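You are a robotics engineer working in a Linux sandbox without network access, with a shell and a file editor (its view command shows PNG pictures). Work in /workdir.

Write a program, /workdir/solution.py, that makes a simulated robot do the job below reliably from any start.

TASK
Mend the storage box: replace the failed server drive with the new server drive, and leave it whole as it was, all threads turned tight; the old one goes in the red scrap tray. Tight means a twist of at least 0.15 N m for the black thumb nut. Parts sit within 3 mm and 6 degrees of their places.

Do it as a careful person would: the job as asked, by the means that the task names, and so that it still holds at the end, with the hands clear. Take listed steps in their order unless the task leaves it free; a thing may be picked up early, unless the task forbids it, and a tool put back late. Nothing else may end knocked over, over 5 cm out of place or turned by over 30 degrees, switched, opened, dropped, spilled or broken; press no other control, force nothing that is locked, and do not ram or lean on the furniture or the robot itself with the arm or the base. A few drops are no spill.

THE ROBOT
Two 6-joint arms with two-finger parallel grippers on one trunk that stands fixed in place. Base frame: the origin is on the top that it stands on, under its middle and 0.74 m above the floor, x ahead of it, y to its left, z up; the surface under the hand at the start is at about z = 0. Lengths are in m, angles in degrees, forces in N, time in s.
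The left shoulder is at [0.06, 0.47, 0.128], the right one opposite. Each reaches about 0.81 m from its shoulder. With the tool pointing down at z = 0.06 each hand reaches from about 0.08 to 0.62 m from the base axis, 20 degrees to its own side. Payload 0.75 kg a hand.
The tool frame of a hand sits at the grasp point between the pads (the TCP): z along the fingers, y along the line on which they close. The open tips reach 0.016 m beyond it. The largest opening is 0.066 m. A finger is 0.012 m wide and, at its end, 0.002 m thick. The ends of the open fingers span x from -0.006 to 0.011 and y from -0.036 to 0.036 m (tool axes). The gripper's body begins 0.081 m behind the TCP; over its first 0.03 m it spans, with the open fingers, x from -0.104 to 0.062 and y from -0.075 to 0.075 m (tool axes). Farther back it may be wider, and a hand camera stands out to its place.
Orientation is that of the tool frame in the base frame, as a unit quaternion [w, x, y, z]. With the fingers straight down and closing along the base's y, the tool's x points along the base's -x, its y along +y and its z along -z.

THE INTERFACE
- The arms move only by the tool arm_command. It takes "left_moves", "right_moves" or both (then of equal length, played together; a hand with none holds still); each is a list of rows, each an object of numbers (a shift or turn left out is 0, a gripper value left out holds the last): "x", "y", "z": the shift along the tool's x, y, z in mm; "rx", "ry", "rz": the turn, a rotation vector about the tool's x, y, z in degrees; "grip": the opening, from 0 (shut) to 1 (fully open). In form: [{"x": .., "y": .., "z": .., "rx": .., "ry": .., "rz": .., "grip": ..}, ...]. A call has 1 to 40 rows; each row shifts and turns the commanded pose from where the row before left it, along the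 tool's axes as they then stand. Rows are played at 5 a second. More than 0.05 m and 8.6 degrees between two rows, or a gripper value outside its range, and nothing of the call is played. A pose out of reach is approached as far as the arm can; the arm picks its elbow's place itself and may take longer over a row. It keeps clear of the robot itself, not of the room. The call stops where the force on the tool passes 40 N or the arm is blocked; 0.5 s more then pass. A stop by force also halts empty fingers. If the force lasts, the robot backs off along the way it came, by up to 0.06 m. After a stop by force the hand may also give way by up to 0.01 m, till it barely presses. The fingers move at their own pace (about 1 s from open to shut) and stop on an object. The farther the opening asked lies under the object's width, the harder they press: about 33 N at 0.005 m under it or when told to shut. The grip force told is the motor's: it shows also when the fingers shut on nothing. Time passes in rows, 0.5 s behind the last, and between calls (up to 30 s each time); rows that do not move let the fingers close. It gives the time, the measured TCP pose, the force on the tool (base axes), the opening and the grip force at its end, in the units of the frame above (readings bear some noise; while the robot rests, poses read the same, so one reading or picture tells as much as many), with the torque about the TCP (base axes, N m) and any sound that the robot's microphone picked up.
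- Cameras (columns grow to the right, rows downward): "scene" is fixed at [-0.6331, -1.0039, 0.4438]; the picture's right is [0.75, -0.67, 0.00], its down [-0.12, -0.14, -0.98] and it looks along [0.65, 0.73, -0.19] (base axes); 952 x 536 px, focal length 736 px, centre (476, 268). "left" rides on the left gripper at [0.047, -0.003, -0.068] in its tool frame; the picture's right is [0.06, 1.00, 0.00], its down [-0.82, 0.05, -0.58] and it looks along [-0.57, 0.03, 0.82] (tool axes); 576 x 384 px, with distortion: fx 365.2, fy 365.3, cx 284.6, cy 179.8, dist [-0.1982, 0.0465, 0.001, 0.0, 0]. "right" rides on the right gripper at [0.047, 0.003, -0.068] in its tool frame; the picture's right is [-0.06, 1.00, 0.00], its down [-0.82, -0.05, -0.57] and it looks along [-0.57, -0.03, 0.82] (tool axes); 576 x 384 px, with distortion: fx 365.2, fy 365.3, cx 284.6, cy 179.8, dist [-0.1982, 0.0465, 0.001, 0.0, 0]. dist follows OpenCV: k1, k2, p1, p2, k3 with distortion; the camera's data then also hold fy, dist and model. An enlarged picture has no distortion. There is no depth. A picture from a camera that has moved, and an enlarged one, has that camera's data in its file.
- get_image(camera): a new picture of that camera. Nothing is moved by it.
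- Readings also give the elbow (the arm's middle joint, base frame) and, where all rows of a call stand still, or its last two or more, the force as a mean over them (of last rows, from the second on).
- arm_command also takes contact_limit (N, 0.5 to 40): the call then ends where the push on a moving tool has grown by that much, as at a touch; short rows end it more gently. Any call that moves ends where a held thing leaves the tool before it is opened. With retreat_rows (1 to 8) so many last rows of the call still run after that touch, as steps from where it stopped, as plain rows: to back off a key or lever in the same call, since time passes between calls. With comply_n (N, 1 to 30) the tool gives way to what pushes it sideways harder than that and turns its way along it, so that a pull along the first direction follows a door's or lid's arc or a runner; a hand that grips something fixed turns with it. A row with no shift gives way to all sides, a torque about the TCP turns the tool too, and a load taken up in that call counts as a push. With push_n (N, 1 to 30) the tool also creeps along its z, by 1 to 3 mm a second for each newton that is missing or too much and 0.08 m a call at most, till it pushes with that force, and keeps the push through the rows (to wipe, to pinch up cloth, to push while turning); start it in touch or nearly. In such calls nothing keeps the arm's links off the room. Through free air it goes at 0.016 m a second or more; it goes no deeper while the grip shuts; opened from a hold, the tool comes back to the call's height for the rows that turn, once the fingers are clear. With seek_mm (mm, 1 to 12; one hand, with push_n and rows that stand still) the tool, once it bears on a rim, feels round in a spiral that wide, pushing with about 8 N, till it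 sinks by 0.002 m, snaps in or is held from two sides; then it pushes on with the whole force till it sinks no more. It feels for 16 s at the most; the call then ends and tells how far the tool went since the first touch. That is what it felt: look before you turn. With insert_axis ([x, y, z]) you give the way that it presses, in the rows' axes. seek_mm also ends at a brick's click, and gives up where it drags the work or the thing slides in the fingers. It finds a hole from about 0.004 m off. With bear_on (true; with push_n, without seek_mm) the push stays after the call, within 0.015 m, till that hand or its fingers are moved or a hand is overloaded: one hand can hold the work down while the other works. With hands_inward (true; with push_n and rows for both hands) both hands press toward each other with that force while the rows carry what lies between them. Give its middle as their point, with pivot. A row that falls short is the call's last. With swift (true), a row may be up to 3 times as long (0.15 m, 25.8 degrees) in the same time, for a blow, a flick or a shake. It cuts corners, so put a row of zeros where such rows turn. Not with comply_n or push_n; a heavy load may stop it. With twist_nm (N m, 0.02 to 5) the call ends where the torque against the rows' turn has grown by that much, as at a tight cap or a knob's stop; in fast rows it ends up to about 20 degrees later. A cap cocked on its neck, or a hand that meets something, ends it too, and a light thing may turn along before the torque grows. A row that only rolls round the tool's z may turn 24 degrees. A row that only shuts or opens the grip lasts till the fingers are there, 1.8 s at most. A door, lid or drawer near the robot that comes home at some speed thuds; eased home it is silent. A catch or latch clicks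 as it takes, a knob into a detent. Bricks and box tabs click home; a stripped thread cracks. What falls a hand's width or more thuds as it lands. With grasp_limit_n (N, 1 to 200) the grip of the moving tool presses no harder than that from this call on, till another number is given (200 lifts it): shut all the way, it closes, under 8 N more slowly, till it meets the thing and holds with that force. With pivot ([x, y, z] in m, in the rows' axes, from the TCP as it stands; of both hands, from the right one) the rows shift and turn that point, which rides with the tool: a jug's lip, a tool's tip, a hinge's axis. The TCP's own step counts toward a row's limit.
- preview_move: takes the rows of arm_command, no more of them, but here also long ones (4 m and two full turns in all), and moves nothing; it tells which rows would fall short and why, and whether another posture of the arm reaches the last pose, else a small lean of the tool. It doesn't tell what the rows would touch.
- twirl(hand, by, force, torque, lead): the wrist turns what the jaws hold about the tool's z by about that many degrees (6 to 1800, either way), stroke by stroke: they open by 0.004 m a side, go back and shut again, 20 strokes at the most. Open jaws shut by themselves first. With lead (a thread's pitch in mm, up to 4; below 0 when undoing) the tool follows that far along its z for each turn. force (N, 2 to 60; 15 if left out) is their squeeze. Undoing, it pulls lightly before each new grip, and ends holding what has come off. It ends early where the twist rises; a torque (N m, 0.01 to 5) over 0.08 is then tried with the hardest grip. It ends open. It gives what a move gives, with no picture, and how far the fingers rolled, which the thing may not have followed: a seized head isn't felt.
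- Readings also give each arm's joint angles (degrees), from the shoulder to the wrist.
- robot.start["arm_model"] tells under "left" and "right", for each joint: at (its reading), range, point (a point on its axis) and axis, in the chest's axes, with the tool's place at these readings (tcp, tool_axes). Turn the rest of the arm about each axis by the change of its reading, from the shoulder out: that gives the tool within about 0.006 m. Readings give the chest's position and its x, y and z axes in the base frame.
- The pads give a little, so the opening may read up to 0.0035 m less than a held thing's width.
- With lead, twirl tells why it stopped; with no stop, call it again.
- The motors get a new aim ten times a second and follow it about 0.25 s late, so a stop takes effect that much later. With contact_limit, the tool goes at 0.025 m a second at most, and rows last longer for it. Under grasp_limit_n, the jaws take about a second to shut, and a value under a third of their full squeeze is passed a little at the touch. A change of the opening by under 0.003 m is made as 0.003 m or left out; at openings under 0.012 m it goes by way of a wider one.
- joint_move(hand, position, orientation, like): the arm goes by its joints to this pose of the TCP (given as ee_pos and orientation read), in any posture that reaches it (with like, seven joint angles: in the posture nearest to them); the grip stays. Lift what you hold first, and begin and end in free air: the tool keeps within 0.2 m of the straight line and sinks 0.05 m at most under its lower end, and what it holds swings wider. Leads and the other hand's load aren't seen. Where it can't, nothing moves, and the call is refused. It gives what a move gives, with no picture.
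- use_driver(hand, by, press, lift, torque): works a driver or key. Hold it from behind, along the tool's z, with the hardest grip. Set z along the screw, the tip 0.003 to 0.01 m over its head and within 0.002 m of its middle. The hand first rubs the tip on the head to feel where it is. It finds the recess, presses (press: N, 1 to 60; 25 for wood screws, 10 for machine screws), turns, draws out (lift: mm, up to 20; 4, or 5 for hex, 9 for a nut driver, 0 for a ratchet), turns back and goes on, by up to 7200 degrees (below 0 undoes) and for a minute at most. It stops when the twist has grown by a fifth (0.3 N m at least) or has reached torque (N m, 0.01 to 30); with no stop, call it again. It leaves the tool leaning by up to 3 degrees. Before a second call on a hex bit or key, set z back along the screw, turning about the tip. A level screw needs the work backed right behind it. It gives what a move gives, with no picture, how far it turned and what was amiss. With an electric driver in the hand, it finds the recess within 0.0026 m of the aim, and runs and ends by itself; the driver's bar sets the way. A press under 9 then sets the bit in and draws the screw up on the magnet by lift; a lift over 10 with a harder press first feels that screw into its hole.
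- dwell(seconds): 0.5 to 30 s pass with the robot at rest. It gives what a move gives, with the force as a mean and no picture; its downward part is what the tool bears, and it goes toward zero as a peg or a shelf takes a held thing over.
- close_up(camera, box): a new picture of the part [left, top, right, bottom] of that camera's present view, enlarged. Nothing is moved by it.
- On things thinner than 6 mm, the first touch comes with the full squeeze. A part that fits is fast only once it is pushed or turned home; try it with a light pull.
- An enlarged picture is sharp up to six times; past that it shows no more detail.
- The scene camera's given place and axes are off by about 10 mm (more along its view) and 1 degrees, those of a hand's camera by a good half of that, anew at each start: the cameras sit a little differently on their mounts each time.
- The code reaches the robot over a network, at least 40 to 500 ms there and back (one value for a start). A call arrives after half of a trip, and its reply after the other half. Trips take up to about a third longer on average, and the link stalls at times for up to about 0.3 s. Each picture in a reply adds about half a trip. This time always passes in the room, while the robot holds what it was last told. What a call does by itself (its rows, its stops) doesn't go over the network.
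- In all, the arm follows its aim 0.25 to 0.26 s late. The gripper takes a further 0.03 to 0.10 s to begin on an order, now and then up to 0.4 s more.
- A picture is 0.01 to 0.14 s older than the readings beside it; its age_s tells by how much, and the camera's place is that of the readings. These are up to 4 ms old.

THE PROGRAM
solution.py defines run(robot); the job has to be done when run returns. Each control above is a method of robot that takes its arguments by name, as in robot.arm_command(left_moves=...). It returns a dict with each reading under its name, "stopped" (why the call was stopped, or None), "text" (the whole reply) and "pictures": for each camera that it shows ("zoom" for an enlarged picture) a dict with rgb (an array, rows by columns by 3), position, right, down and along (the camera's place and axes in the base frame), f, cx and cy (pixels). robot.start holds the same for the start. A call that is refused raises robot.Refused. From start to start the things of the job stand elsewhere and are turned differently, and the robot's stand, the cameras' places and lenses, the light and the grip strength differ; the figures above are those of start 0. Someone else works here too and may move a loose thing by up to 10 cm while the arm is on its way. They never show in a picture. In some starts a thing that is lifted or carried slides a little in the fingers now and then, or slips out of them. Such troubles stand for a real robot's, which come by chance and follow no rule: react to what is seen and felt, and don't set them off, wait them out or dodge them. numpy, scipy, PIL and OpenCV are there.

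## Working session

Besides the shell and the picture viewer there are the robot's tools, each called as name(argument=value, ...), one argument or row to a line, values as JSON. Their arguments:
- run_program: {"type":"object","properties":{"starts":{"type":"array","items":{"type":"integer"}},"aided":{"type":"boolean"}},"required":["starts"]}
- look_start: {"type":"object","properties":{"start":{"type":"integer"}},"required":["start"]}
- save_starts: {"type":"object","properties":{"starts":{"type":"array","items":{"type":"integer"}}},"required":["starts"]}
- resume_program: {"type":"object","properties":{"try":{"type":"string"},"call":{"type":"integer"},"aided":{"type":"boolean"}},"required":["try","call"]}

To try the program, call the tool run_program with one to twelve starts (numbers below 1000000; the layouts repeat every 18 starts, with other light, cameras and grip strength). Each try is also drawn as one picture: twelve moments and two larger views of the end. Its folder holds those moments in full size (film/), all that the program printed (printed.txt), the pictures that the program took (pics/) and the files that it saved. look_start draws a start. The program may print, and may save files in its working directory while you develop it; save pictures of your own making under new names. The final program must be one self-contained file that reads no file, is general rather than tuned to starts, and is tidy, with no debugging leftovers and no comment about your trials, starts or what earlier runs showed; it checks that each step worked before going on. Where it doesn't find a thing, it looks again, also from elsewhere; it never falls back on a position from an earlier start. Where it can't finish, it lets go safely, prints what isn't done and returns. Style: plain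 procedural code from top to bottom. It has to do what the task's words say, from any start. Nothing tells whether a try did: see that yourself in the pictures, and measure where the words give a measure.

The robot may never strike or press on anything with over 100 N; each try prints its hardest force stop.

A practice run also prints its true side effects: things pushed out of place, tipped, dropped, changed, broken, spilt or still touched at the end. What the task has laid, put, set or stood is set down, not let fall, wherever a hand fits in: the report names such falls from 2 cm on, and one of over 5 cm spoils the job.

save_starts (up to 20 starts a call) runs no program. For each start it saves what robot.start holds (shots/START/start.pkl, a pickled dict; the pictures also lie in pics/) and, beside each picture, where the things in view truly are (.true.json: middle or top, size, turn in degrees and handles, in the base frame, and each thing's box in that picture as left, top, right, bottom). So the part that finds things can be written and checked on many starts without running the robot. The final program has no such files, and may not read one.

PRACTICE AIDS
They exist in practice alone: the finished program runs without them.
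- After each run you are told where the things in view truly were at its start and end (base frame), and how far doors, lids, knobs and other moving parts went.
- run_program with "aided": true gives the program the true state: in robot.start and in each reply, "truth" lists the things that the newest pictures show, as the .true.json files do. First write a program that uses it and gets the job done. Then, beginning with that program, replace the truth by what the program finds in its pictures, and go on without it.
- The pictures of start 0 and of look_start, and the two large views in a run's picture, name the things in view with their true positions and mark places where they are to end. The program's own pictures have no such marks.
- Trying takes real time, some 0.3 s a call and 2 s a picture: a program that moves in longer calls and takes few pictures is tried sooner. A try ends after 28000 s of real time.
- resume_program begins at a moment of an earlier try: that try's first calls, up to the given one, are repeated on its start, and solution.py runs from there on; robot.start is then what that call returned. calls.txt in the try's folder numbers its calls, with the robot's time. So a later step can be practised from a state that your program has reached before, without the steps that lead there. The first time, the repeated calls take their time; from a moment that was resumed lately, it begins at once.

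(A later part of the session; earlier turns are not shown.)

```bash
cd /workdir/dev; cat p4_filter.py p5_move.py
```

```text
# ---------------------------------------------------------------- the filter
# Its blocks: for each arm the joints' offsets, their slack, their sag and the camera's mounting;
# for each part a nudge of its pose, which is given relative to its owner (a part, a hand or the table).

def add_block(name, spread, mean=0.0):
    """Start a block of the filter afresh."""
    if name not in S["block"]:
        S["block"][name] = np.arange(len(S["x"]), len(S["x"]) + 6)
        S["x"], S["P"] = np.pad(S["x"], (0, 6)), np.pad(S["P"], (0, 6))
    k = S["block"][name]
    S["P"][k], S["P"][:, k], S["x"][k] = 0, 0, mean
    loosen(name, spread)


def loosen(name, spread):
    k = S["block"][name]
    S["P"][k, k] += np.square(spread)


def value(name):
    return S["x"][S["block"][name]]


def put(name, pose, spread, owner=None):
    """Enter a part at a pose relative to its owner."""
    add_block(name, spread)
    S["parts"][name] = {"pose": pose, "owner": owner}


def joint_error(hand, q):
    lever = np.sin(np.radians([0, q[1] + ELBOW_BEND, q[1] + q[2], 0, q[1] + q[2] + q[4], 0]))
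    return value(hand + " offset") + value(hand + " slack") + value(hand + " sag") * lever


def where(name):
    """The believed pose of a part, of a hand, or of a hand's camera, in the base frame."""
    if name is None:
        return np.eye(4)
    if name in SIDE:
        q = S[name]["q"]
        return forward(name, q + joint_error(name, q))
    if name.endswith(" camera"):
        hand = name.split()[0]
        return where(hand) @ S[hand]["mount"] @ nudge(value(name))
    part = S["parts"][name]
    return where(part["owner"]) @ part["pose"] @ nudge(value(name))


def blocks_of(name):
    if name is None:
        return set()
    if name in SIDE:
        return {name + " offset", name + " slack", name + " sag"}
    return {name} | blocks_of(name.split()[0] if name.endswith(" camera") else S["parts"][name]["owner"])


def relative(base, name, centre=ORIGIN):
    """The pose of name in base's axes, and its derivative by the filter's state."""
    T = inv(where(base)) @ where(name)
    J = np.zeros((6, len(S["x"])))
    for block in blocks_of(base) ^ blocks_of(name):
        for k in S["block"][block]:
            S["x"][k] += 1e-3
            J[:, k] = offset(T, inv(where(base)) @ where(name), centre) * 1e3
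            S["x"][k] -= 1e-3
    return T, J


def absorb(base, name, centre, pose, info, pull=np.zeros(6)):
    """Take in a measurement of name in base's axes: a pose, its information and the fit's remaining pull."""
    before, P = S["x"].copy(), S["P"]
    for _ in range(3):
        T, J = relative(base, name, centre)
        gain = P @ J.T @ np.linalg.inv(np.eye(6) + info @ J @ P @ J.T)
        S["x"] = before + gain @ (pull + info @ (offset(T, pose, centre) + J @ (S["x"] - before)))
    P = P - gain @ info @ J @ P
    S["P"] = (P + P.T) / 2


def hand_to(name, owner, spread):
    """Give a part another owner, where it stands."""
    T, J = relative(owner, name)
    k = S["block"][name]
    change = np.eye(len(S["x"]))
    change[k] = J
    S["P"], S["x"][k] = change @ S["P"] @ change.T, 0
    S["parts"][name] = {"pose": T, "owner": owner}
    loosen(name, spread)


def mask_picture(pic):
    """Mark what the fingers hide and what glare has wiped out."""
    hand = pic["hand"]
    glare = cv2.erode((pic["rgb"].min(2) > 248).astype(np.uint8), np.ones((5, 5)))
    pic["hidden"] = glare | finger_mask(pic, inv(where(hand + " camera")) @ where(hand), S[hand]["width"])


def picture(hand, box=None):
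    if box is None:
        pic = dict(S["robot"].get_image(camera=hand)["pictures"][hand])
    else:
        pic = dict(S["robot"].close_up(camera=hand, box=[int(b) for b in box])["pictures"]["zoom"])
    pic.update(hand=hand, q=S[hand]["q"], eye=inv(where(hand + " camera")))
    mask_picture(pic)
    return pic


def measure(pic, name, edges_at, centre, least):
    """Match a model and, if the picture bears it out, let the filter learn from it."""
    camera = pic["hand"] + " camera"
    T, J = relative(camera, name, centre)
    found = match(pic, edges_at, T, centre, 1.5 * J @ S["P"] @ J.T + np.diag(FIT_FLOOR**2 * 4))
    if found is None or found["score"] < least:
        return None
    depth = np.r_[DEPTH_FLOOR * 1000 * (centre - inv(T)[:3, 3]), 0, 0, 0]
    soften = np.linalg.inv(np.eye(6) + found["info"] @ (np.diag(FIT_FLOOR**2) + np.outer(depth, depth)))
    absorb(camera, name, centre, found["pose"], soften @ found["info"], soften @ found["pull"])
    return found


def see_fingers(pic):
    hand = pic["hand"]
    found = measure(pic, hand, lambda T: finger_edges(pic, T, S[hand]["width"]), ORIGIN, 0.6)
    mask_picture(pic)
    return found


def riders(name):
    """The parts that sit in their places on a part, or that a hand holds."""
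    return [n for n, part in S["parts"].items() if part["owner"] == name]


def assembly(name):
    return MODEL[name] + [solid for n in riders(name) for solid in shifted(MODEL[n], inv(where(name)) @ where(n))]


def surroundings(hand, eye, name):
    """All that may hide a part from a hand's camera, or lie behind it."""
    others = [(MODEL[n], eye @ where(n)) for n, part in S["parts"].items() if name not in (n, part["owner"])]
    return others + [(GRIPPER, eye @ where(OTHER[hand]))]


def see(pic, name, least=0.65):
    """Match a part, with all that sits in place on it, to a picture."""
    eye = inv(where(pic["hand"] + " camera"))
    solids, others = assembly(name), surroundings(pic["hand"], eye, name)
    points = visible_edges(pic, solids, eye @ where(name), others)[0]
    if len(points) < 12:
        return None
    return measure(pic, name, lambda T: visible_edges(pic, solids, T, others), points.mean(0), least)

# ---------------------------------------------------------------- moving the arms
# A joint only follows once its aim leads it by its dead band. For each arm the program keeps the joint
# readings q, the lead that the aim has at present, and the bands, which it learns on the way.

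def read_pose(reply, hand):
    w, x, y, z = reply[hand + "_orientation"]
    return frame(reply[hand + "_ee_pos"], Rotation.from_quat([x, y, z, w]).as_matrix())


def note_joints(hand, q):
    """Each joint that has moved takes up its slack anew."""
    travel = np.abs(q - S[hand].get("q", q))
    moved = S["block"][hand + " slack"][travel > 0.12]
    S["P"][moved], S["P"][:, moved], S["x"][moved] = 0, 0, 0
    loosen(hand + " slack", SLACK * (travel > 0.12))
    loosen(hand + " offset", 0.06 * SLACK * np.sqrt(travel.max()))
    S[hand]["q"] = q


def take_reply(reply):
    """Note the readings of a reply; the rounded joint angles are refined with the tool's pose."""
    S["reply"] = reply
    for hand in SIDE:
        q = np.delete(np.array(reply[hand + "_joint angles"], float), 2)
        J = joint_jacobian(hand, q)
        note_joints(hand, q + np.linalg.solve(J.T @ J + 2 * np.eye(6), J.T @ gap(read_pose(reply, hand), forward(hand, q))))
        S[hand]["width"] = reply[hand + "_gripper_width"]
    return reply


def begin(robot):
    S.clear()
    S.update(robot=robot, x=np.zeros(0), P=np.zeros((0, 0)), block={}, parts={}, heard="", seat=dict(SEAT), running={})
    for hand in SIDE:
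        pic = robot.start["pictures"][hand]
        axes = Rotation.from_matrix(np.array([pic["right"], pic["down"], pic["along"]]).T).as_matrix()
        S[hand] = {"mount": inv(read_pose(robot.start, hand)) @ frame(pic["position"], axes), "lead": np.zeros(6),
                   "band": np.array([0.33, 0.5, 0.42, 0.18, 0.1, 0.36]), "doubt": np.array([np.diag([0.16, 0.01])] * 6)}
        add_block(hand + " offset", [1, 0.6, 0.8, 2.2, 2.2, 3])
        add_block(hand + " slack", SLACK)
        add_block(hand + " sag", [0, 0.2, 0.4, 0, 0.2, 0], [0, 0.1, 0.4, 0, 0.1, 0])
        add_block(hand + " camera", [2, 2, 5.5, 0.6, 0.6, 0.6])
    take_reply(robot.start)


def readings_for(hand, T):
    """The joint readings at which the tool truly stands at T."""
    q = inverse(hand, T)
    return q - joint_error(hand, q)


def margin(hand, T):
    """By how many degrees a pose keeps off the nearest limit of a joint."""
    q = readings_for(hand, T)
    return min((q - JOINT_LOW).min(), (JOINT_HIGH - q).min())


def leaning_on(hand, force):
    """The lead of the joints that makes the tool push with a force."""
    return joint_jacobian(hand, S[hand]["q"])[:3].T @ force * (0.18 / np.pi) / STIFFNESS


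def rows_through(hand, aims):
    poses = [forward(hand, q) for q in aims]
    return [dict(zip(("x", "y", "z", "rx", "ry", "rz"), offset(A, B).tolist())) for A, B in zip(poses, poses[1:])]


def command(hand, rows, free=True, **options):
    """Send rows to an arm; tells whether they were stopped, which is a trouble if the way was meant to be free."""
    stopped = take_reply(S["robot"].arm_command(**{hand + "_moves": rows}, **options))["stopped"]
    S["heard"] += S["reply"]["text"].partition("heard:")[2].partition("\n")[0]
    for arm in (S["left"], S["right"]) if stopped else ():
        arm["lead"] = np.zeros(6)
        arm["doubt"][:, 0, 0] += 0.1
    for name in riders(hand):
        if abs(S[hand]["width"] - GRIP[name]["width"]) > 0.005:
            hand_to(name, None, [10, 10, 10, 5, 5, 5])
            raise Trouble("the %s has slipped out of the fingers" % name)
    if stopped and free:
        raise Trouble("the %s arm was stopped: %s" % (hand, stopped))
    return bool(stopped)


def play(hand, path, opening=None, free=True, **options):
    """Run through a list of joint readings, leading each joint by its band; tells why it stopped, if it did."""
    arm = S[hand]
    aims, goal, way = [arm["q"] + arm["lead"]], arm["q"], np.zeros(6)
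    for q in path:
        moves = np.abs(q - goal) > 0.03
        way, goal = np.where(moves, np.sign(q - goal), way), np.where(moves, q, goal)
        aims.append(goal + arm["band"] * way)
    aims += [aims[-1], goal]
    rows = rows_through(hand, aims)
    if opening is not None:
        rows[0]["grip"] = opening / FULL_OPENING
    distance = np.abs(goal - arm["q"]).max()
    if command(hand, rows, free, **options):
        return S["reply"]["stopped"]
    arm["lead"] = goal - arm["q"]
    for j in range(6) if free else ():
        doubt = arm["doubt"][j]
        doubt += np.diag([0.001 + (0.015 * distance)**2, 0.00002 + (0.001 * distance)**2])
        if way[j]:
            sense = np.array([1, way[j]])
            gain = doubt @ sense / (sense @ doubt @ sense + 0.14**2)
            doubt -= np.outer(gain, sense @ doubt)
            bias, wider = gain * (goal[j] - arm["q"][j])
            arm["lead"][j] -= bias
            arm["band"][j] = np.clip(arm["band"][j] + wider, 0.03, 1.2)
    return None


def line(hand, T, step=20.0, **options):
    """Move the tool along a straight line, step millimetres a row."""
    A = where(hand)
    way = gap(T, A)
    n = int(np.clip(np.ceil(max(np.linalg.norm(way[:3]) / step, np.linalg.norm(way[3:]) / 6)), 1, 35))
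    shares = np.arange(1, n + 1) / n
    if n > 1:
        shares = np.r_[0.3 / n, shares[:-1], 1 - 0.3 / n, 1]
    return play(hand, [readings_for(hand, between(A, T, s)) for s in shares], **options)


def swing(hand, poses, opening=None):
    """Move through free air by the joints, from pose to pose."""
    knots = [S[hand]["q"]] + [readings_for(hand, T) for T in poses]
    fine = np.vstack([np.linspace(a, b, 20) for a, b in zip(knots, knots[1:])])
    steps = [np.linalg.norm(gap(forward(hand, a), forward(hand, b)).reshape(2, 3), axis=1) for a, b in zip(fine, fine[1:])]
    rows = np.r_[0, np.cumsum((np.array(steps) / [28, 6.5]).max(1))]
    n = int(rows[-1]) + 2
    path = np.array([np.interp(np.r_[0.3, np.arange(1, n), n - 0.3, n] / n * rows[-1], rows, joint) for joint in fine.T]).T
    for part in np.array_split(path, len(path) // 36 + 1):
        play(hand, part, opening)


def settle(hand, goal, limits, point=ORIGIN, tries=8):
    """Bring a point of the tool within limits (base axes) of where the tool pose goal() has it."""
    arm = S[hand]
    for attempt in range(tries + 1):
        now = where(hand) @ frame(point)
        miss = gap(goal() @ frame(point), now) / limits
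        if np.abs(miss).max() < 1 or attempt == tries:
            return np.abs(miss).max()
        J = joint_jacobian(hand, arm["q"])
        J[:3] += np.cross(np.radians(J[3:].T), (now[:3, 3] - where(hand)[:3, 3]) * 1000).T
        J /= np.asarray(limits, float)[:, None]
        best = (np.inf, None)
        for used in itertools.product((0, 1), repeat=6):
            A = J * used
            step = np.linalg.solve(A.T @ A + 0.05 * np.eye(6), A.T @ miss)
            cost = np.sum((miss - A @ step)**2) + np.sum((0.1 * A)**2)
            if any(used) and cost < best[0]:
                best = (cost, step)
        play(hand, [arm["q"] + best[1] / max(1, np.abs(best[1]).max() / 2.5)])


def set_grip(hand, opening):
    command(hand, [{"grip": min(opening / FULL_OPENING, 1)}])
    return S[hand]["width"]


def roll(hand, turn, pause=0):
    """Turn the tool about its own axis, clockwise seen from above; gives the twist that it then bears."""
    n = int(np.ceil(abs(turn) / 22))
    command(hand, [{"rz": turn / n}] * n + [{"rz": 0}] * pause)
    return -read_pose(S["reply"], hand)[:3, 2] @ S["reply"][hand + "_torque"]
```

```bash
cd /workdir/dev; cat p6_find.py p7_plan.py
```

```text
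# ---------------------------------------------------------------- finding things by their colours

def colours(pic):
    """Which pixels have which colour; the black fingers give the measure for cast and brightness."""
    if "colours" not in pic:
        smooth = cv2.GaussianBlur(pic["rgb"].astype(np.float32), (0, 0), 1.2)
        r, g, b = cv2.split(np.log((smooth + 6) / (S[pic["hand"]]["black"] + 6)))
        green, warm, bright = g - (r + b) / 2, r - b, np.exp((r + g + b) / 3)
        table = (green > 0.075) & (green < 0.35) & (np.abs(warm + 0.07) < 0.2) & (bright > 1.3)
        plain = (np.abs(warm) < 0.25) & ~table
        pic["colours"] = {"table": table, "dark": plain & (bright < 2.2), "light": plain & (bright > 2.6),
                          "red": (r - g > 0.4) & (g - b < 0.25), "orange": (r - g > 0.2) & (g - b > 0.25),
                          "blue": warm < -0.35}
    return pic["colours"]


def count_colour(pics, points, colour):
    """For each point, how many pictures show it and how many of them show the colour there."""
    views, votes = np.zeros(points.shape[:-1], np.float32), np.zeros(points.shape[:-1], np.float32)
    for pic in pics:
        u, seen = in_view(pic, apply(pic["eye"], points))
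        views += seen
        votes += seen & colours(pic)[colour][u[..., 1].round().astype(int), u[..., 0].round().astype(int)]
    return views, votes


def level(z, cell):
    x, y = np.meshgrid(np.arange(AREA[0, 0], AREA[1, 0], cell), np.arange(AREA[0, 1], AREA[1, 1], cell))
    return np.dstack([x, y, np.full(x.shape, z)])


def patches(solids):
    """The coloured patches that solids show from above: colour, height, and points with weights for and against."""
    corners = np.vstack([bounds(solid) for solid in solids])
    x, y = np.meshgrid(*[np.arange(a - 0.016, b + 0.016, 0.002) for a, b in zip(corners.min(0)[:2], corners.max(0)[:2])])
    which = cast(solids, np.array([0, 0, 1000.0]), np.c_[x.ravel(), y.ravel(), np.full(x.size, -1000.0)])[1].reshape(x.shape)
    looks = [(solid[2], round(bounds(solid)[1, 2], 3)) for solid in solids]
    found = []
    for colour, z in sorted(set(looks)):
        own = np.array([look == (colour, z) for look in looks] + [False])[which]
        strange = np.array([look[0] != colour for look in looks] + [True])[which]
        inside, outside = [a & (cv2.dilate(b.astype(np.uint8), np.ones((15, 15))) > 0) for a, b in ((own, strange), (strange, own))]
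        if outside.any() and cv2.erode(own.astype(np.uint8), np.ones((2, 2))).sum() > 60:
            use = inside | outside
            found.append((colour, z, np.c_[x[use], y[use]], (inside / inside.sum() - outside / outside.sum())[use]))
    return found


def search(solids, pics, foot, cell=0.004):
    """The likeliest upright poses of the solids, standing at the height foot, each with its worth from 0 to 1."""
    layers = []
    for colour, z, points, weights in patches(solids):
        views, votes = count_colour(pics, level(foot + z, cell), colour)
        layers.append((votes / (views + min(2, len(pics) / 8)), points, weights))
    yaws, ground, worth = np.arange(-180, 0, 4), level(foot, cell), []
    for yaw in yaws:
        product = 1
        for shares, points, weights in layers:
            cells = np.round(points @ rot([0, 0, yaw])[:2, :2].T / cell).astype(int)
            half = np.abs(cells).max()
            kernel = np.zeros((2 * half + 1, 2 * half + 1), np.float32)
            np.add.at(kernel, (cells[:, 1] + half, cells[:, 0] + half), weights)
            product = product * np.maximum(cv2.filter2D(shares, -1, kernel), 0.02)
        worth.append(product**(1 / len(layers)))
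    worth, best = np.array(worth), []
    for _ in range(3):
        k, i, j = np.unravel_index(worth.argmax(), worth.shape)
        best.append((worth[k, i, j], flat(*ground[i, j, :2], yaws[k], foot)))
        alike = np.abs((yaws - yaws[k] + 90) % 180 - 90) < 30
        worth[alike[:, None, None] & (np.linalg.norm(ground - ground[i, j], axis=2) < 0.05)] = 0
    return best


def review(pics, name=None, least=0.7):
    """Go through earlier pictures with what is known now; gives the number of the part's edge points that matched."""
    matched = 0
    for pic in pics:
        note_joints(pic["hand"], pic["q"])
        found = name and see(pic, name, least)
        matched += found["count"] if found else 0
        pic["eye"] = inv(where(pic["hand"] + " camera"))
    take_reply(S["reply"])
    return matched


def shown(pic, name):
    """The share of a part that lies in a picture."""
    return in_view(pic, apply(pic["eye"] @ where(name), lattice(assembly(name), 0.02)))[1].mean()


def identify(name, pics, feet):
    """Enter a loose part at the pose, out of those that its colours suggest, at which its edges match best."""
    if name not in S["parts"]:
        put(name, flat(9, 9, -90), FIXED)
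    start = best = (40, S["x"], S["P"], S["parts"][name])
    last = where(name)
    taken = [where(n)[:3, 3] for n in S["parts"] if n != name and n.split()[0:2].count("drive") + (n in NUTS)]
    poses = sorted((found for foot in feet for found in search(assembly(name), pics, foot)), key=lambda found: -found[0])
    for worth, pose in poses[:5]:
        if worth < max(0.05, 0.5 * poses[0][0]) or any(np.linalg.norm(pose[:3, 3] - place) < 0.015 for place in taken):
            continue
        S["x"], S["P"] = start[1].copy(), start[2].copy()
        put(name, pose @ flat(0, 0, 180 * (pose[:3, 0] @ last[:3, 0] < 0)), [6, 6, 0.5, 0.2, 0.2, 4])
        matched = review(sorted(pics, key=lambda pic: -shown(pic, name)), name)
        if matched > best[0]:
            best = (matched, S["x"], S["P"], S["parts"][name])
    S["x"], S["P"], S["parts"][name] = best[1:]
    review(pics)
    return best is not start


def dark_share(name, side, pics):
    """How much of one of a drive's broad faces looks dark; the label is bright, the back is dark."""
    face = [[0.008 * side, y, z] for y in np.linspace(-0.02, 0.02, 5) for z in np.linspace(0.06, 0.085, 5)]
    facing = [pic for pic in pics if side * unit(inv(pic["eye"] @ where(name))[:3, 3])[0] > 0.25]
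    views, dark = count_colour(facing, apply(where(name), face), "dark")
    return (dark.sum() + 3) / (views.sum() + 5)


def survey_heights(pics, known):
    """The height up to which the room over each cell may be taken: a line of sight to the table proves room free."""
    heights = np.full(level(0, CELL).shape[:2], HIGHEST, np.float32)
    for z in np.linspace(HIGHEST - 0.02, 0, 14):
        views, votes = count_colour(pics, level(z, CELL), "table")
        heights[votes >= np.clip(views / 3, 1, 2)] = z
    heights = cv2.medianBlur(heights, 3)
    for hand in SIDE:  # an arm hides the table round its own foot
        out = np.linalg.norm(level(0, CELL)[..., :2] - shoulder(hand)[:2], axis=2)
        heights = np.minimum(heights, np.select([out < 0.07, out < 0.16], [0.17, 0.02], HIGHEST)).astype(np.float32)
    for name, rim in known.items():
        covered = stamp(np.zeros_like(heights), MODEL[name], where(name))
        heights[widened(covered, rim) > 0] = 0
    return heights


def stamp(heights, solids, T):
    """Raise a map of heights to the solids."""
    for solid in solids:
        corners = apply(T, list(itertools.product(*bounds(solid).T)))
        cover = np.zeros_like(heights)
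        hull = cv2.convexHull(np.round((corners[:, :2] - AREA[0]) / CELL).astype(np.int32))
        heights = np.maximum(heights, cv2.fillConvexPoly(cover, hull, float(corners[:, 2].max())))
    return heights


def widened(heights, rim):
    size = 2 * round(rim / CELL) + 1
    return cv2.dilate(heights, cv2.getStructuringElement(cv2.MORPH_ELLIPSE, (size, size)))


# ---------------------------------------------------------------- planning ways, views, grasps and free spots

def arm_frames(hand, q):
    """The poses of the tool and of the forearm's end."""
    T = forward(hand, q)
    return T, frame(T[:3, 3] - HAND * T[:3, 2], rot([0, 0, -SIDE[hand] * q[0]]) @ rot([0, q[1] + q[2], 0]))


def terrain(rim, without=(), arm=None):
    """The heights of all that stands on the table, and of an arm that is in the way, widened by a rim."""
    heights = S["heights"]
    for name in S["parts"]:
        if name not in without:
            heights = stamp(heights, MODEL[name], where(name))
    if arm:
        for solids, T in zip((GRIPPER, FOREARM_SHAPE), arm_frames(arm, inverse(arm, where(arm)))):
            heights = stamp(heights, solids, T)
    return widened(heights, rim)


def under(heights, points):
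    cells = np.clip(np.round((points[:, :2] - AREA[0]) / CELL).astype(int), 0, np.array(heights.shape[::-1]) - 1)
    return heights[cells[:, 1], cells[:, 0]]


def room(hand, q, heights, load=GRIPPER_POINTS):
    """By how much each point of the forearm, and each given point of the tool, clears the heights."""
    tool, forearm = arm_frames(hand, q)
    points = np.vstack([apply(tool, load), apply(forearm, FOREARM_POINTS)])
    return points[:, 2] - under(heights, points)


def lifted(hand, T, height):
    """The pose raised toward a height, as far as the arm reaches."""
    rises = np.arange(height - T[2, 3], 0, -0.005)
    return next((raised(T, rise) for rise in rises if margin(hand, raised(T, rise)) > 0), T)


def route(hand, goal):
    """Four poses, from over the start to over the goal, through which the arm can swing freely; None if there are none."""
    heights = terrain(0.02, riders(hand), OTHER[hand])
    load = np.vstack([GRIPPER_POINTS] + [apply(inv(where(hand)) @ where(n), lattice(MODEL[n], 0.025)) for n in riders(hand)])
    levels = np.arange(0.13 + load[:, 2].max(), 0.42, 0.02)
    ends = [[inverse(hand, lifted(hand, T, height)) for T in (where(hand), goal)] for height in levels]
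    rng, best = np.random.default_rng(0), (np.inf, 0, np.zeros((2, 3)), [], 0.0)
    for attempt in range(250):
        k, detours = attempt, best[2]
        if attempt >= len(levels):
            k = np.clip(best[1] + rng.integers(-1, 2), 0, len(levels) - 1)
            detours = detours + rng.normal(size=(2, 3)) * [0.03, 0.03, 20] * rng.random() * 2
        way = list(np.linspace(*ends[k], 4))
        for i, (x, y, turn) in enumerate(detours, 1):
            T = forward(hand, way[i])
            T = frame([x, y, max(levels[k] - T[2, 3], 0)]) @ T @ flat(0, 0, turn)
            way[i] = np.clip(inverse(hand, T), JOINT_LOW + 6, JOINT_HIGH - 6)
        free = np.array([room(hand, q, heights, load) for a, b in zip(way, way[1:]) for q in np.linspace(a, b, 10)])
        lack = np.maximum(0.02 - free, 0).sum()
        if lack < best[0]:
            best = (lack, k, detours, way, free.min())
        if lack == 0 or attempt > 40 and best[4] > 0:
            return [forward(hand, q) for q in best[3]]
    return None


def travel(hand, goal, opening=None):
    """Go up, over all that is in the way, and down to a pose in free air."""
    step = gap(goal, where(hand))
    if np.linalg.norm(step[:2]) < 15 and np.linalg.norm(step[3:]) < 10:
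        return line(hand, goal, opening=opening)
    poses = route(hand, goal)
    if not poses:
        raise Trouble("the %s arm has no free way" % hand)
    if poses[0][2, 3] - where(hand)[2, 3] > 0.003:
        line(hand, poses[0])
    swing(hand, poses[1:], opening)
    if poses[-1][2, 3] - goal[2, 3] > 0.003:
        line(hand, goal)
    if np.linalg.norm(gap(where(hand), goal)[:3]) > 20:
        raise Trouble("the %s arm falls short" % hand)


def upright(hand, place, turn):
    """The tool straight down at a place, with the wrist turned so far from its middle."""
    out = np.asarray(place) - shoulder(hand)
    return downward(place, np.degrees(np.arctan2(out[1], out[0])) + turn)


def rest_pose(hand):
    return upright(hand, [0.26, 0.46 * SIDE[hand], 0.32], 0)


def park(hand):
    if np.linalg.norm(gap(where(hand), rest_pose(hand))[:3]) > 30:
        travel(hand, rest_pose(hand), FULL_OPENING)


def viewpoints(hand, target, distance, leans):
    """The poses in free air from which a hand's camera looks at a point."""
    heights, poses = terrain(0.04, arm=OTHER[hand]), []
    for yaw, lean, farther in itertools.product(range(0, 360, 20), leans, (0, 0.07)):
        T = downward(ORIGIN, yaw, lean)
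        T[:3, 3] = target - apply(T @ S[hand]["mount"], np.array([0, -0.17, 1]) * (distance + farther))
        if margin(hand, T) > 3 and room(hand, inverse(hand, T), heights).min() > 0.03 and T[2, 3] > 0.15:
            poses.append(T)
    return poses


def edges_from(hand, T, name):
    """How many edge points of a part the hand's camera would show from a tool pose."""
    eye = inv(T @ S[hand]["mount"])
    return visible_edges(S[hand]["lens"], assembly(name), eye @ where(name), surroundings(hand, eye, name))[3].sum()


def holds(name):
    """The ways to hold a part, as tool poses in its frame, each with its lean."""
    grip = GRIP[name]
    return [(downward([0, 0, grip["height"]], turn, lean), lean) for lean in grip["leans"] for turn in grip["turns"]]


def obstacles(name):
    """What the gripper has to clear at a part: where that stands on the table, and where it sits in the box."""
    maps = terrain(0.012, [name]), terrain(0.012, [name, "chassis"] + riders("chassis"))
    return [np.where(heights > 0, heights, -1) for heights in maps]


def ease(hand, name, pose, hold, maps, lift=0.04):
    """How easily a hand holds a part at a pose and lifts it from there, up to 15; at 0 it only just can."""
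    T, in_box = pose @ hold, abs(pose[2, 3] - 0.002) > 0.01
    reach = min(margin(hand, T), margin(hand, raised(T, GRIP[name]["lift"] if in_box else lift)), 15)
    return reach if reach < 0 else min(reach, 1000 * room(hand, inverse(hand, T), maps[int(in_box)], OPEN_POINTS[name]).min())


def bare_places(hand, name):
    """The places on the table that a hand reaches, the handiest first, and a map of how much bare table is round each."""
    space = cv2.distanceTransform((terrain(0, [name]) == 0).astype(np.uint8), cv2.DIST_L2, 5) * CELL
    places = level(0, 0.02).reshape(-1, 3)
    reach = np.linalg.norm(places[:, :2] - shoulder(hand)[:2], axis=1)
    effort = np.linalg.norm(places - where("chassis")[:3, 3], axis=1) + 2 * np.maximum(reach - 0.46, 0)
    effort += 4 * np.minimum(under(space, places), 0.11)  # small parts go into niches
    good = (reach > 0.26) & (reach < 0.56) & (places[:, 0] > 0.05) & (under(space, places) > 0.025)
    return places[good][np.argsort(effort[good])], space


def choose_grasp(name, pose, goals=()):
    """The best hand and hold for taking a part from a pose to one of the goals, with that goal; None if there is none."""
    maps, best = obstacles(name), (-np.inf, None)
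    for hand in SIDE:
        elbow_room = np.log(1 + len(bare_places(hand, name)[0])) if name in ON_RODS else 0
        for hold, lean in holds(name):
            start = ease(hand, name, pose, hold, maps)
            for goal in (goals or [pose]) if start > 1 else ():
                least = min(start, ease(hand, name, goal, hold, maps))
                worth = least - 0.25 * abs(lean) - np.linalg.norm(pose[:3, 3] - shoulder(hand)) + 3 * elbow_room
                if least > 1 and worth > best[0]:
                    best = (worth, (hand, hold, goal))
    return best[1]


def free_spot(hand, name, goals=()):
    """A pose on the bare table for a held part; with goals, one from which the other hand can take it to one of them."""
    hold, maps, corners = inv(where(name)) @ where(hand), obstacles(name), lattice(MODEL[name], 0.02)
    places, space = bare_places(hand, name)
    other, barred = OTHER[hand], []
    for rim, least in ((0.05, 10), (0.035, 6), (0.02, 2)):
        onward = [way for way, _ in holds(name) if any(ease(other, name, goal, way, maps) > least for goal in goals)]
        for place, yaw in itertools.product(places[under(space, places) > rim], range(0, 360, 30)):
            pose = flat(*place[:2], yaw)
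            if (under(space, apply(pose, corners)).min() > rim and ease(hand, name, pose, hold, maps, 0.12) > least
                    and (not goals or any(ease(other, name, pose, way, maps, 0.08) > least for way in onward))
                    and all(np.linalg.norm(gap(pose, tried) / [80, 80, 80, 45, 45, 45]) > 1 for tried in barred)):
                if route(hand, raised(pose, 0.04) @ hold):
                    return pose
                barred.append(pose)
    raise Trouble("there is no free spot for the " + name)
```

```bash
cd /workdir/dev; cat p8_skills.py
```

```text
# ---------------------------------------------------------------- looking

def survey(shift=0.0):
    """Take pictures all over the table from high above it."""
    pics = []
    for hand in SIDE:
        for k, (x, y) in enumerate(((0.26 - shift, 0.46), (0.38, 0.22 + shift), (0.16 + shift, 0.1))):
            for turn in (-135, -45, 45, 135)[::(-1)**k]:
                swing(hand, [upright(hand, [x, y * SIDE[hand], 0.32], turn + 600 * shift)], FULL_OPENING)
                pics.append(picture(hand))
        swing(hand, [rest_pose(hand)])
    return pics


def middle_of(name):
    """The middle of a part's upper half, and the distance from which it fits well into a picture."""
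    corners = lattice(assembly(name), 1)
    low, high = corners.min(0), corners.max(0)
    return apply(where(name), low + (high - low) * [0.5, 0.5, 0.75]), 0.16 + 0.4 * (high - low)[:2].max()


def look_at(hand, name, earlier=(), faces=0):
    """A picture of a part from where the hand sees most of it, and from another side than the earlier pictures.

    With faces, views along the part's x are preferred: they show the drives' labels.
    """
    if not riders(OTHER[hand]):
        park(OTHER[hand])
    target, distance = middle_of(name)
    sides = [unit(inv(pic["eye"])[:3, 3] - target) for pic in earlier if pic["hand"] == hand]

    def worth(T):
        side = unit((T @ S[hand]["mount"])[:3, 3] - target)
        new = min([0.8] + [np.linalg.norm(side - other) for other in sides])
        return edges_from(hand, T, name) * new * (1 + faces * (side @ where(name)[:3, 0])**2)

    poses = viewpoints(hand, target, distance, (-15, 5, 25))
    if not poses:
        return []
    travel(hand, max(poses, key=worth), FULL_OPENING)
    return [picture(hand)]


def nearer_hands(name):
    return sorted(SIDE, key=lambda hand: np.linalg.norm(where(name)[:3, 3] - shoulder(hand)))


def locate(name, hand=None):
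    """Find a part where it was last seen, else round about there, else anywhere on the table."""
    hand = hand or nearer_hands(name)[0]
    seated = S["parts"][name]["owner"] == "chassis"
    name = "chassis" if seated else name
    loosen(name, [3, 3, 0.2, 0.1, 0.1, 2])
    pics = []
    for looker in (hand, hand, OTHER[hand]):
        new = look_at(looker, name, pics)
        pics += new
        if new and (see(new[0], name, 0.72) or len(pics) > 1 and identify(name, pics, (0,))):
            return
    for looker in SIDE:
        park(looker)
    if not identify(name, pics + survey(), (0,)):
        raise Trouble("the %s can't be found" % name)


def watch(hand, name):
    """Bring the other hand to where it sees both the box and the part that is held over it, from the side."""
    other, target = OTHER[hand], apply(where("chassis"), [0, 0, 0.14])

    def worth(T):
        across = abs(unit((T @ S[other]["mount"])[:3, 3] - target) @ where("chassis")[:3, 1])
        return edges_from(other, T, name) * edges_from(other, T, "chassis")**0.5 * (0.1 + across**2)

    poses = viewpoints(other, target, 0.27, (10, 25, 40, 55))
    if poses:
        travel(other, max(poses, key=worth), FULL_OPENING)
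    return [hand] + [other] * bool(poses)


def check_hold(name, hands):
    """Measure anew how a part sits in the fingers; the cameras of these hands look at it, and at the box if it is near."""
    hand = S["parts"][name]["owner"]
    pics = [picture(looker) for looker in hands]
    near = np.linalg.norm(where(name)[:2, 3] - where("chassis")[:2, 3]) < 0.12
    before = best = (-1, S["x"], S["P"])
    for slip, trust in ((0.7, 1), (4, 0.96)):
        S["x"], S["P"] = before[1].copy(), before[2].copy()
        give(name, hand, slip)
        matched = trust * sum(found["count"] for found in [see(pic, name, 0.6) for pic in pics] if found)
        if matched > best[0]:
            best = (matched, S["x"], S["P"])
    S["x"], S["P"] = best[1:]
    loosen("chassis", [0.4, 0.4, 0, 0, 0, 0.15])
    for pic in pics if near else ():
        see(pic, "chassis", 0.6)


def give(name, hand, slip):
    """Allow for a held part having slid in the plane of the pads, and turned about the line between them."""
    k, T = S["block"][name], S["parts"][name]["pose"]
    ways = np.array([offset(T, nudge(e) @ T) for e in np.diag([1, 0.1, 1, 0.15, 1.5, 0.15]) * 0.01]) * 100 * slip
    S["P"][np.ix_(k, k)] += ways.T @ ways


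# ---------------------------------------------------------------- taking and setting down

def carrying(name, pose):
    """The tool pose that puts a held part at a pose."""
    return pose @ inv(S["parts"][name]["pose"] @ nudge(value(name)))


def reach_for(hand, name, hold):
    """Bring the open fingers round a part, looking on the way."""
    def grasp(height=0.0):
        return raised(where(name) @ hold, height)

    park(OTHER[hand])
    seated = S["parts"][name]["owner"] == "chassis"
    travel(hand, lifted(hand, grasp(), grasp()[2, 3] + 0.05), GRIP[name]["opening"])
    for height in (0.022, 0, None):
        pic = picture(hand)
        loosen("chassis" if seated else name, [1, 1, 0, 0, 0, 0.5])
        if not any([seated and see(pic, "chassis"), see(pic, name, 0.6)]):
            raise Trouble("the %s isn't where it was" % name)
        if height is not None:
            line(hand, grasp(height), 8)
            settle(hand, lambda: grasp(height), [1, 1, 2 if height else 1, 0.7, 0.7, 1], tries=5)


def close_on(hand, name):
    width = set_grip(hand, 0)
    if abs(width - GRIP[name]["width"]) > 0.004:
        set_grip(hand, GRIP[name]["opening"])
        raise Trouble("the fingers didn't close on the " + name)


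def pick(hand, name, hold):
    """Take a part and lift it clear of where it was."""
    seated = S["parts"][name]["owner"] == "chassis"
    reach_for(hand, name, hold)
    close_on(hand, name)
    hand_to(name, hand, [0.4, 0.4, 0.4, 0.4, 0.4, 0.4])
    start = where(hand)
    for height in (0.015, 0.02, 0.025):
        line(hand, raised(start, height), 5, free=False)
        if gap(where(hand), start)[2] > 7:
            break
    else:
        line(hand, start, 5, free=False)
        let_go(hand, name, "chassis" if seated else None)
        raise Trouble("the %s doesn't come free" % name)
    line(hand, raised(start, GRIP[name]["lift"] if seated else 0.04), 5)
    check_hold(name, [hand])


def let_go(hand, name, owner=None):
    """Open the fingers and draw them straight up off a part."""
    hand_to(name, owner, [0.7, 0.7, 1, 0.5, 0.5, 0.5])
    set_grip(hand, GRIP[name]["opening"])
    line(hand, lifted(hand, where(hand), where(hand)[2, 3] + 0.045), 8)


def set_down(hand, name, pose):
    travel(hand, carrying(name, raised(pose, 0.04)))
    check_hold(name, [hand])
    line(hand, carrying(name, raised(pose, 0.008)), 8)
    settle(hand, lambda: carrying(name, raised(pose, 0.008)), [3, 3, 1.5, 0.8, 0.8, 3], tries=4)
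    line(hand, carrying(name, raised(pose, -0.0015)), 3, free=False, contact_limit=12)
    let_go(hand, name)
    put(name, flat(*where(name)[:2, 3], heading(where(name)), pose[2, 3]), [1.5, 1.5, 0.5, 0.2, 0.2, 1])
    see(picture(hand), name)


def lay_aside(hand, name, goals=()):
    set_down(hand, name, free_spot(hand, name, goals))


def fetch(name, goals):
    """Take a part with a hand that reaches one of the goals(), if need be by way of the table; gives hand and goal."""
    for _ in range(2):
        choice = choose_grasp(name, where(name), goals())
        locate(name, choice and choice[0])
        choice = choose_grasp(name, where(name), goals())
        if choice:
            pick(choice[0], name, choice[1])
            return choice[0], choice[2]
        choice = choose_grasp(name, where(name))
        if not choice:
            break
        pick(choice[0], name, choice[1])
        lay_aside(choice[0], name, goals())
    raise Trouble("the %s is out of reach" % name)


def seat_of(name, height=0.0):
    return where("chassis") @ raised(S["seat"][name], height)


def off_seat(name):
    """How far a part lies from its seat."""
    return offset(seat_of(name), where(name))


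def feel_about(hand, T, force, width):
    """Lean on what lies under the tool pose T and rub to and fro, so that a hole finds its rod."""
    out = unit((T[:3, 3] - shoulder(hand)) * [1, 1, 0])
    side, lean = np.cross([0, 0, 1], out), leaning_on(hand, [0, 0, -force])
    path = [readings_for(hand, T), readings_for(hand, T) + lean]
    for k in range(1, 33):
        shift = min(1, k / 8) * np.sin(k * np.pi / 2) * out + np.interp(k, [0, 8, 24, 32], [0, 1, -1, 0]) * side
        path.append(readings_for(hand, frame(width * shift) @ T) + lean)
    play(hand, path, free=False)


# ---------------------------------------------------------------- the steps of the job

def take_off(name):
    """Lift the hood, the fan bridge or the clamp bar off the rods and lay it on the table."""
    if S["parts"][name]["owner"] != "chassis":
        return locate(name)
    hand, _ = fetch(name, tuple)
    lay_aside(hand, name)


def put_on(name):
    """Thread the clamp bar, the fan bridge or the hood onto the rods and let it down to its seat."""
    hand, _ = fetch(name, lambda: [seat_of(name)])
    tips, holes = ON_RODS[name], [[s * ROD, 0, 0.155 - S["seat"][name][2, 3] - ON_RODS[name]] for s in BOTH]

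    def over(height):
        return carrying(name, seat_of(name, height))

    def sunk():
        return 0.155 - apply(inv(where("chassis")) @ where(name), holes)[:, 2].max()

    travel(hand, over(GRIP[name]["lift"]))
    lookers = watch(hand, name)
    check_hold(name, lookers)
    settle(hand, lambda: over(GRIP[name]["lift"]), [2, 2, 5, 1, 1, 0.7], tries=4)
    for attempt in range(6):
        line(hand, over(tips + 0.005), 6, free=False)
        check_hold(name, lookers)
        settle(hand, lambda: over(tips + 0.003), [0.8, 0.8, 1.5, 0.6, 0.4, 0.3], tries=6)
        feel_about(hand, over(tips), 2.5 + 0.3 * attempt, 0.002 + 0.0004 * attempt)
        line(hand, over(tips - 0.003), 2, free=False)
        check_hold(name, lookers)
        if sunk() > 0.0015:
            break
    else:
        line(hand, over(GRIP[name]["lift"]), 6, free=False)
        park(OTHER[hand])
        raise Trouble("the %s doesn't go onto the rods" % name)
    line(hand, over(-0.001), 3, free=False, contact_limit=12)
    let_go(hand, name, "chassis")
    confirm_seat(name, lookers)


def confirm_seat(name, lookers):
    """Check that a part has come all the way down, where rods or guides centre it; from then on it counts as seated."""
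    loosen(name, [1, 1, 2, 1, 1, 0.5])
    loosen("chassis", [1, 1, 0, 0, 0, 0.4])
    pics = [picture(looker) for looker in lookers]
    seen = [(see(pic, "chassis"), see(pic, name, 0.6))[1] for pic in pics]
    if not any(seen) or (np.abs(off_seat(name)) > [6, 6, 2.5, 2, 1.5, 3]).any():
        raise Trouble("the %s isn't in its place" % name)
    absorb("chassis", name, ORIGIN, S["seat"][name], np.diag([1, 1, 1, 1, 1, 4.0]))
    put(name, S["seat"][name], SEATED, "chassis")


def grip_nut(hand, name, turn):
    """Turn the open fingers back round a nut, till the wrist stands at turn, and shut them on it."""
    def grasp():
        return upright(hand, apply(where(name), [0, 0, GRIP[name]["height"]]), turn)

    set_grip(hand, 0.036)
    roll(hand, S[hand]["q"][5] * SIDE[hand] - readings_for(hand, grasp())[5] * SIDE[hand])
    settle(hand, grasp, [0.8, 0.8, 1, 0.6, 0.6, 6], tries=5)
    close_on(hand, name)


def turn_nut(hand, name, turn, pause=0):
    torque = roll(hand, turn, pause)
    part = S["parts"][name]
    part["pose"] = raised(part["pose"], -PITCH * turn / 360)
    part["pose"][2, 3] = np.clip(part["pose"][2, 3], 0.151, 0.156)
    if abs(S[hand]["width"] - GRIP[name]["width"]) > 0.004:
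        raise Trouble("the fingers have come off the " + name)
    return torque


def comes_off(hand):
    """Pull lightly at a nut, again and again; one that its thread still holds is left as it was."""
    start, q = where(hand), S[hand]["q"]
    for force in (2, 2, 3, 3, 3):
        rise = gap(where(hand), start)[2] / 1000
        play(hand, [readings_for(hand, raised(start, rise + 0.0015)) + leaning_on(hand, [0, 0, force])], free=False)
        trace('pull', force, gap(where(hand), start)[:3], S["reply"][hand + "_contact_force"])
        if gap(where(hand), start)[2] > 3.5:
            return True
    play(hand, [q], free=False)
    return False


def reach_for_nut(name, turn):
    """Bring a hand round a nut that is on its rod; gives that hand."""
    choice = choose_grasp(name, where(name))
    locate(name, choice and choice[0])
    choice = choose_grasp(name, where(name))
    if not choice:
        raise Trouble("the %s is out of reach" % name)
    grasp = upright(choice[0], apply(where(name), [0, 0, GRIP[name]["height"]]), turn)
    reach_for(choice[0], name, inv(where(name)) @ grasp)
    return choice[0]


def unscrew(name):
    """Undo a thumb nut and lay it on the table."""
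    if S["parts"][name]["owner"] != "chassis":
        return locate(name)
    hand = reach_for_nut(name, -STROKE / 2)
    for stroke in range(16):
        grip_nut(hand, name, -STROKE / 2)
        turn_nut(hand, name, -STROKE)
        if S["parts"][name]["pose"][2, 3] > 0.1545 and comes_off(hand):
            break
    else:
        raise Trouble("the %s doesn't come off" % name)
    put(name, inv(raised(downward(ORIGIN, 0), GRIP[name]["height"])), [1, 0.3, 1, 0.5, 0.5, 0], hand)
    line(hand, raised(where(hand), GRIP[name]["lift"]), 5)
    lay_aside(hand, name)


def start_nut(name):
    """Set a thumb nut on its rod and turn it till the thread holds it; gives the hand that is still on it."""
    hand, _ = fetch(name, lambda: [seat_of(name) @ flat(0, 0, yaw) for yaw in range(0, 360, 60)])

    def over(height):
        T = upright(hand, seat_of(name, 0.006 + height)[:3, 3], STROKE / 2)
        return frame(-T[:3, :3] @ (inv(where(hand)) @ where(name))[:3, 3]) @ T

    travel(hand, over(0.02))
    for attempt in range(5):
        check_hold(name, [hand])
        line(hand, over(0.004), 5)
        settle(hand, lambda: over(0.003), [0.6, 0.6, 1.5, 0.6, 0.6, 6], tries=6)
        line(hand, over(0), free=False)
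        play(hand, [readings_for(hand, over(-0.0005)) + leaning_on(hand, [0, 0, -3])], free=False)
        trace('nut down', off_seat(name), S["reply"][hand + "_contact_force"])
        if attempt:
            feel_about(hand, over(-0.0005), 3, 0.001 + 0.0005 * attempt)
        roll(hand, STROKE)
        if not comes_off(hand):
            put(name, raised(S["seat"][name], 0.0045), SEATED, "chassis")
            return hand
        line(hand, raised(where(hand), 0.012), 5)
        swing(hand, [over(0.015)])
    raise Trouble("the %s doesn't take the thread" % name)


def screw_on(name):
    """Put a thumb nut on its rod and turn it till the twist has risen enough over that of the free thread."""
    hand = reach_for_nut(name, STROKE / 2) if S["parts"][name]["owner"] == "chassis" else start_nut(name)
    running = S["running"].setdefault((hand, name), [])
    for stroke in range(12):
        grip_nut(hand, name, STROKE / 2)
        turned, rises = 0, [0]
        while turned < STROKE:
            step = 100 if S["parts"][name]["pose"][2, 3] > 0.1522 else 30 if max(rises) < 0.06 else 10
            step = min(step, STROKE - turned)
            twist, turned = turn_nut(hand, name, step, 2), turned + step
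            running += [min(twist, 0.15)] * (len(running) < 12)
            rises.append(twist - np.median(running))
            trace('twist %s %d %d %.2f %.2f w %.4f' % (name, stroke, turned, twist, rises[-1], S[hand]["width"]))
            if np.mean(rises[-2:]) > TIGHT or rises[-1] > TIGHT + 0.08:
                set_grip(hand, GRIP[name]["opening"])
                line(hand, raised(where(hand), 0.04), 8)
                return confirm_seat(name, [hand])
            if rises[-1] < max(rises) - 0.12 and max(rises) > 0.15:  # the fingers slide: grip anew
                break
    raise Trouble("the %s doesn't get tight" % name)


def find_failed_drive():
    """Tell the bay of the drive with the red stripe, and which way the drives' labels face."""
    pics, stripe = [], [[0, y, 0.1] for y in np.linspace(-0.025, 0.025, 9)]
    for hand in nearer_hands("chassis") * 3:
        for pic in look_at(hand, "chassis", pics, 20 * bool(pics)):
            see(pic, "chassis")
            pics.append(dict(pic, eye=inv(where(hand + " camera"))))
        red = [count_colour(pics, apply(where(bay), stripe), "red")[1].sum() for bay in BAYS]
        label = dark_share(BAYS[0], -1, pics) - dark_share(BAYS[-1], 1, pics)
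        trace('red', red, 'label', label)
        if sorted(red)[-1] > 6 + 2 * sorted(red)[-2] and abs(label) > 0.25:
            break
    else:
        raise Trouble("the failed drive can't be told from the others")
    for bay in BAYS:
        S["seat"][bay] = SEAT[bay] @ flat(0, 0, 180 * (label < 0))
        put(bay, S["seat"][bay], SEATED, "chassis")
    bay = BAYS[int(np.argmax(red))]
    del S["parts"][bay]
    S["seat"]["old drive"] = S["seat"]["new drive"] = S["seat"][bay]
    put("old drive", S["seat"][bay], SEATED, "chassis")


def scrap_old_drive():
    """Pull the failed drive and stand it in the tray."""
    def spots():
        return [where("tray") @ flat(x, y, yaw, 0.004)
                for x, y in ((0, 0), (-0.02, -0.035), (-0.02, 0.035), (0.02, -0.035), (0.02, 0.035)) for yaw in range(0, 360, 45)]

    locate("tray")
    hand, spot = fetch("old drive", spots)
    spot = inv(where("tray")) @ spot
    travel(hand, carrying("old drive", where("tray") @ raised(spot, 0.05)))
    if not see(picture(hand), "tray", 0.6):
        raise Trouble("the tray isn't where it was")
    set_down(hand, "old drive", where("tray") @ spot)


def fit_new_drive():
    """Slide the new drive into the empty bay and press it home."""
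    name = "new drive"
    hand, _ = fetch(name, lambda: [seat_of(name)])

    def over(height):
        return carrying(name, seat_of(name, height))

    travel(hand, over(GRIP[name]["lift"]))
    lookers = watch(hand, name)
    heights = [GRIP[name]["lift"], 0.065]
    for attempt in range(5):
        for height in heights:
            line(hand, over(height), 8, free=False)
            check_hold(name, lookers)
            settle(hand, lambda: over(height), [1, 1, 4, 0.7, 0.7, 1], [0, 0, 0.1], tries=5)
        S["heard"] = ""
        line(hand, over(0.002), 5, free=False, contact_limit=12 + 2 * attempt)
        if off_seat(name)[2] < 6:
            break
        heights = [off_seat(name)[2] / 1000 + 0.006]
    else:
        line(hand, over(GRIP[name]["lift"]), 6, free=False)
        raise Trouble("the new drive doesn't go into its bay")
    for force in (12, 18, 24, 30, 35, 40):
        stopped = play(hand, [readings_for(hand, over(0)) + leaning_on(hand, [0, 0, -share * force]) for share in (0.5, 1, 1)], free=False)
        trace('push', force, off_seat(name), S["reply"][hand + "_contact_force"], S["heard"])
        if S["heard"] or stopped:
            break
    snapped = bool(S["heard"])
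    line(hand, over(0), free=False)
    let_go(hand, name, "chassis")
    confirm_seat(name, lookers)
    if not snapped:
        raise Trouble("the new drive hasn't snapped home")
```

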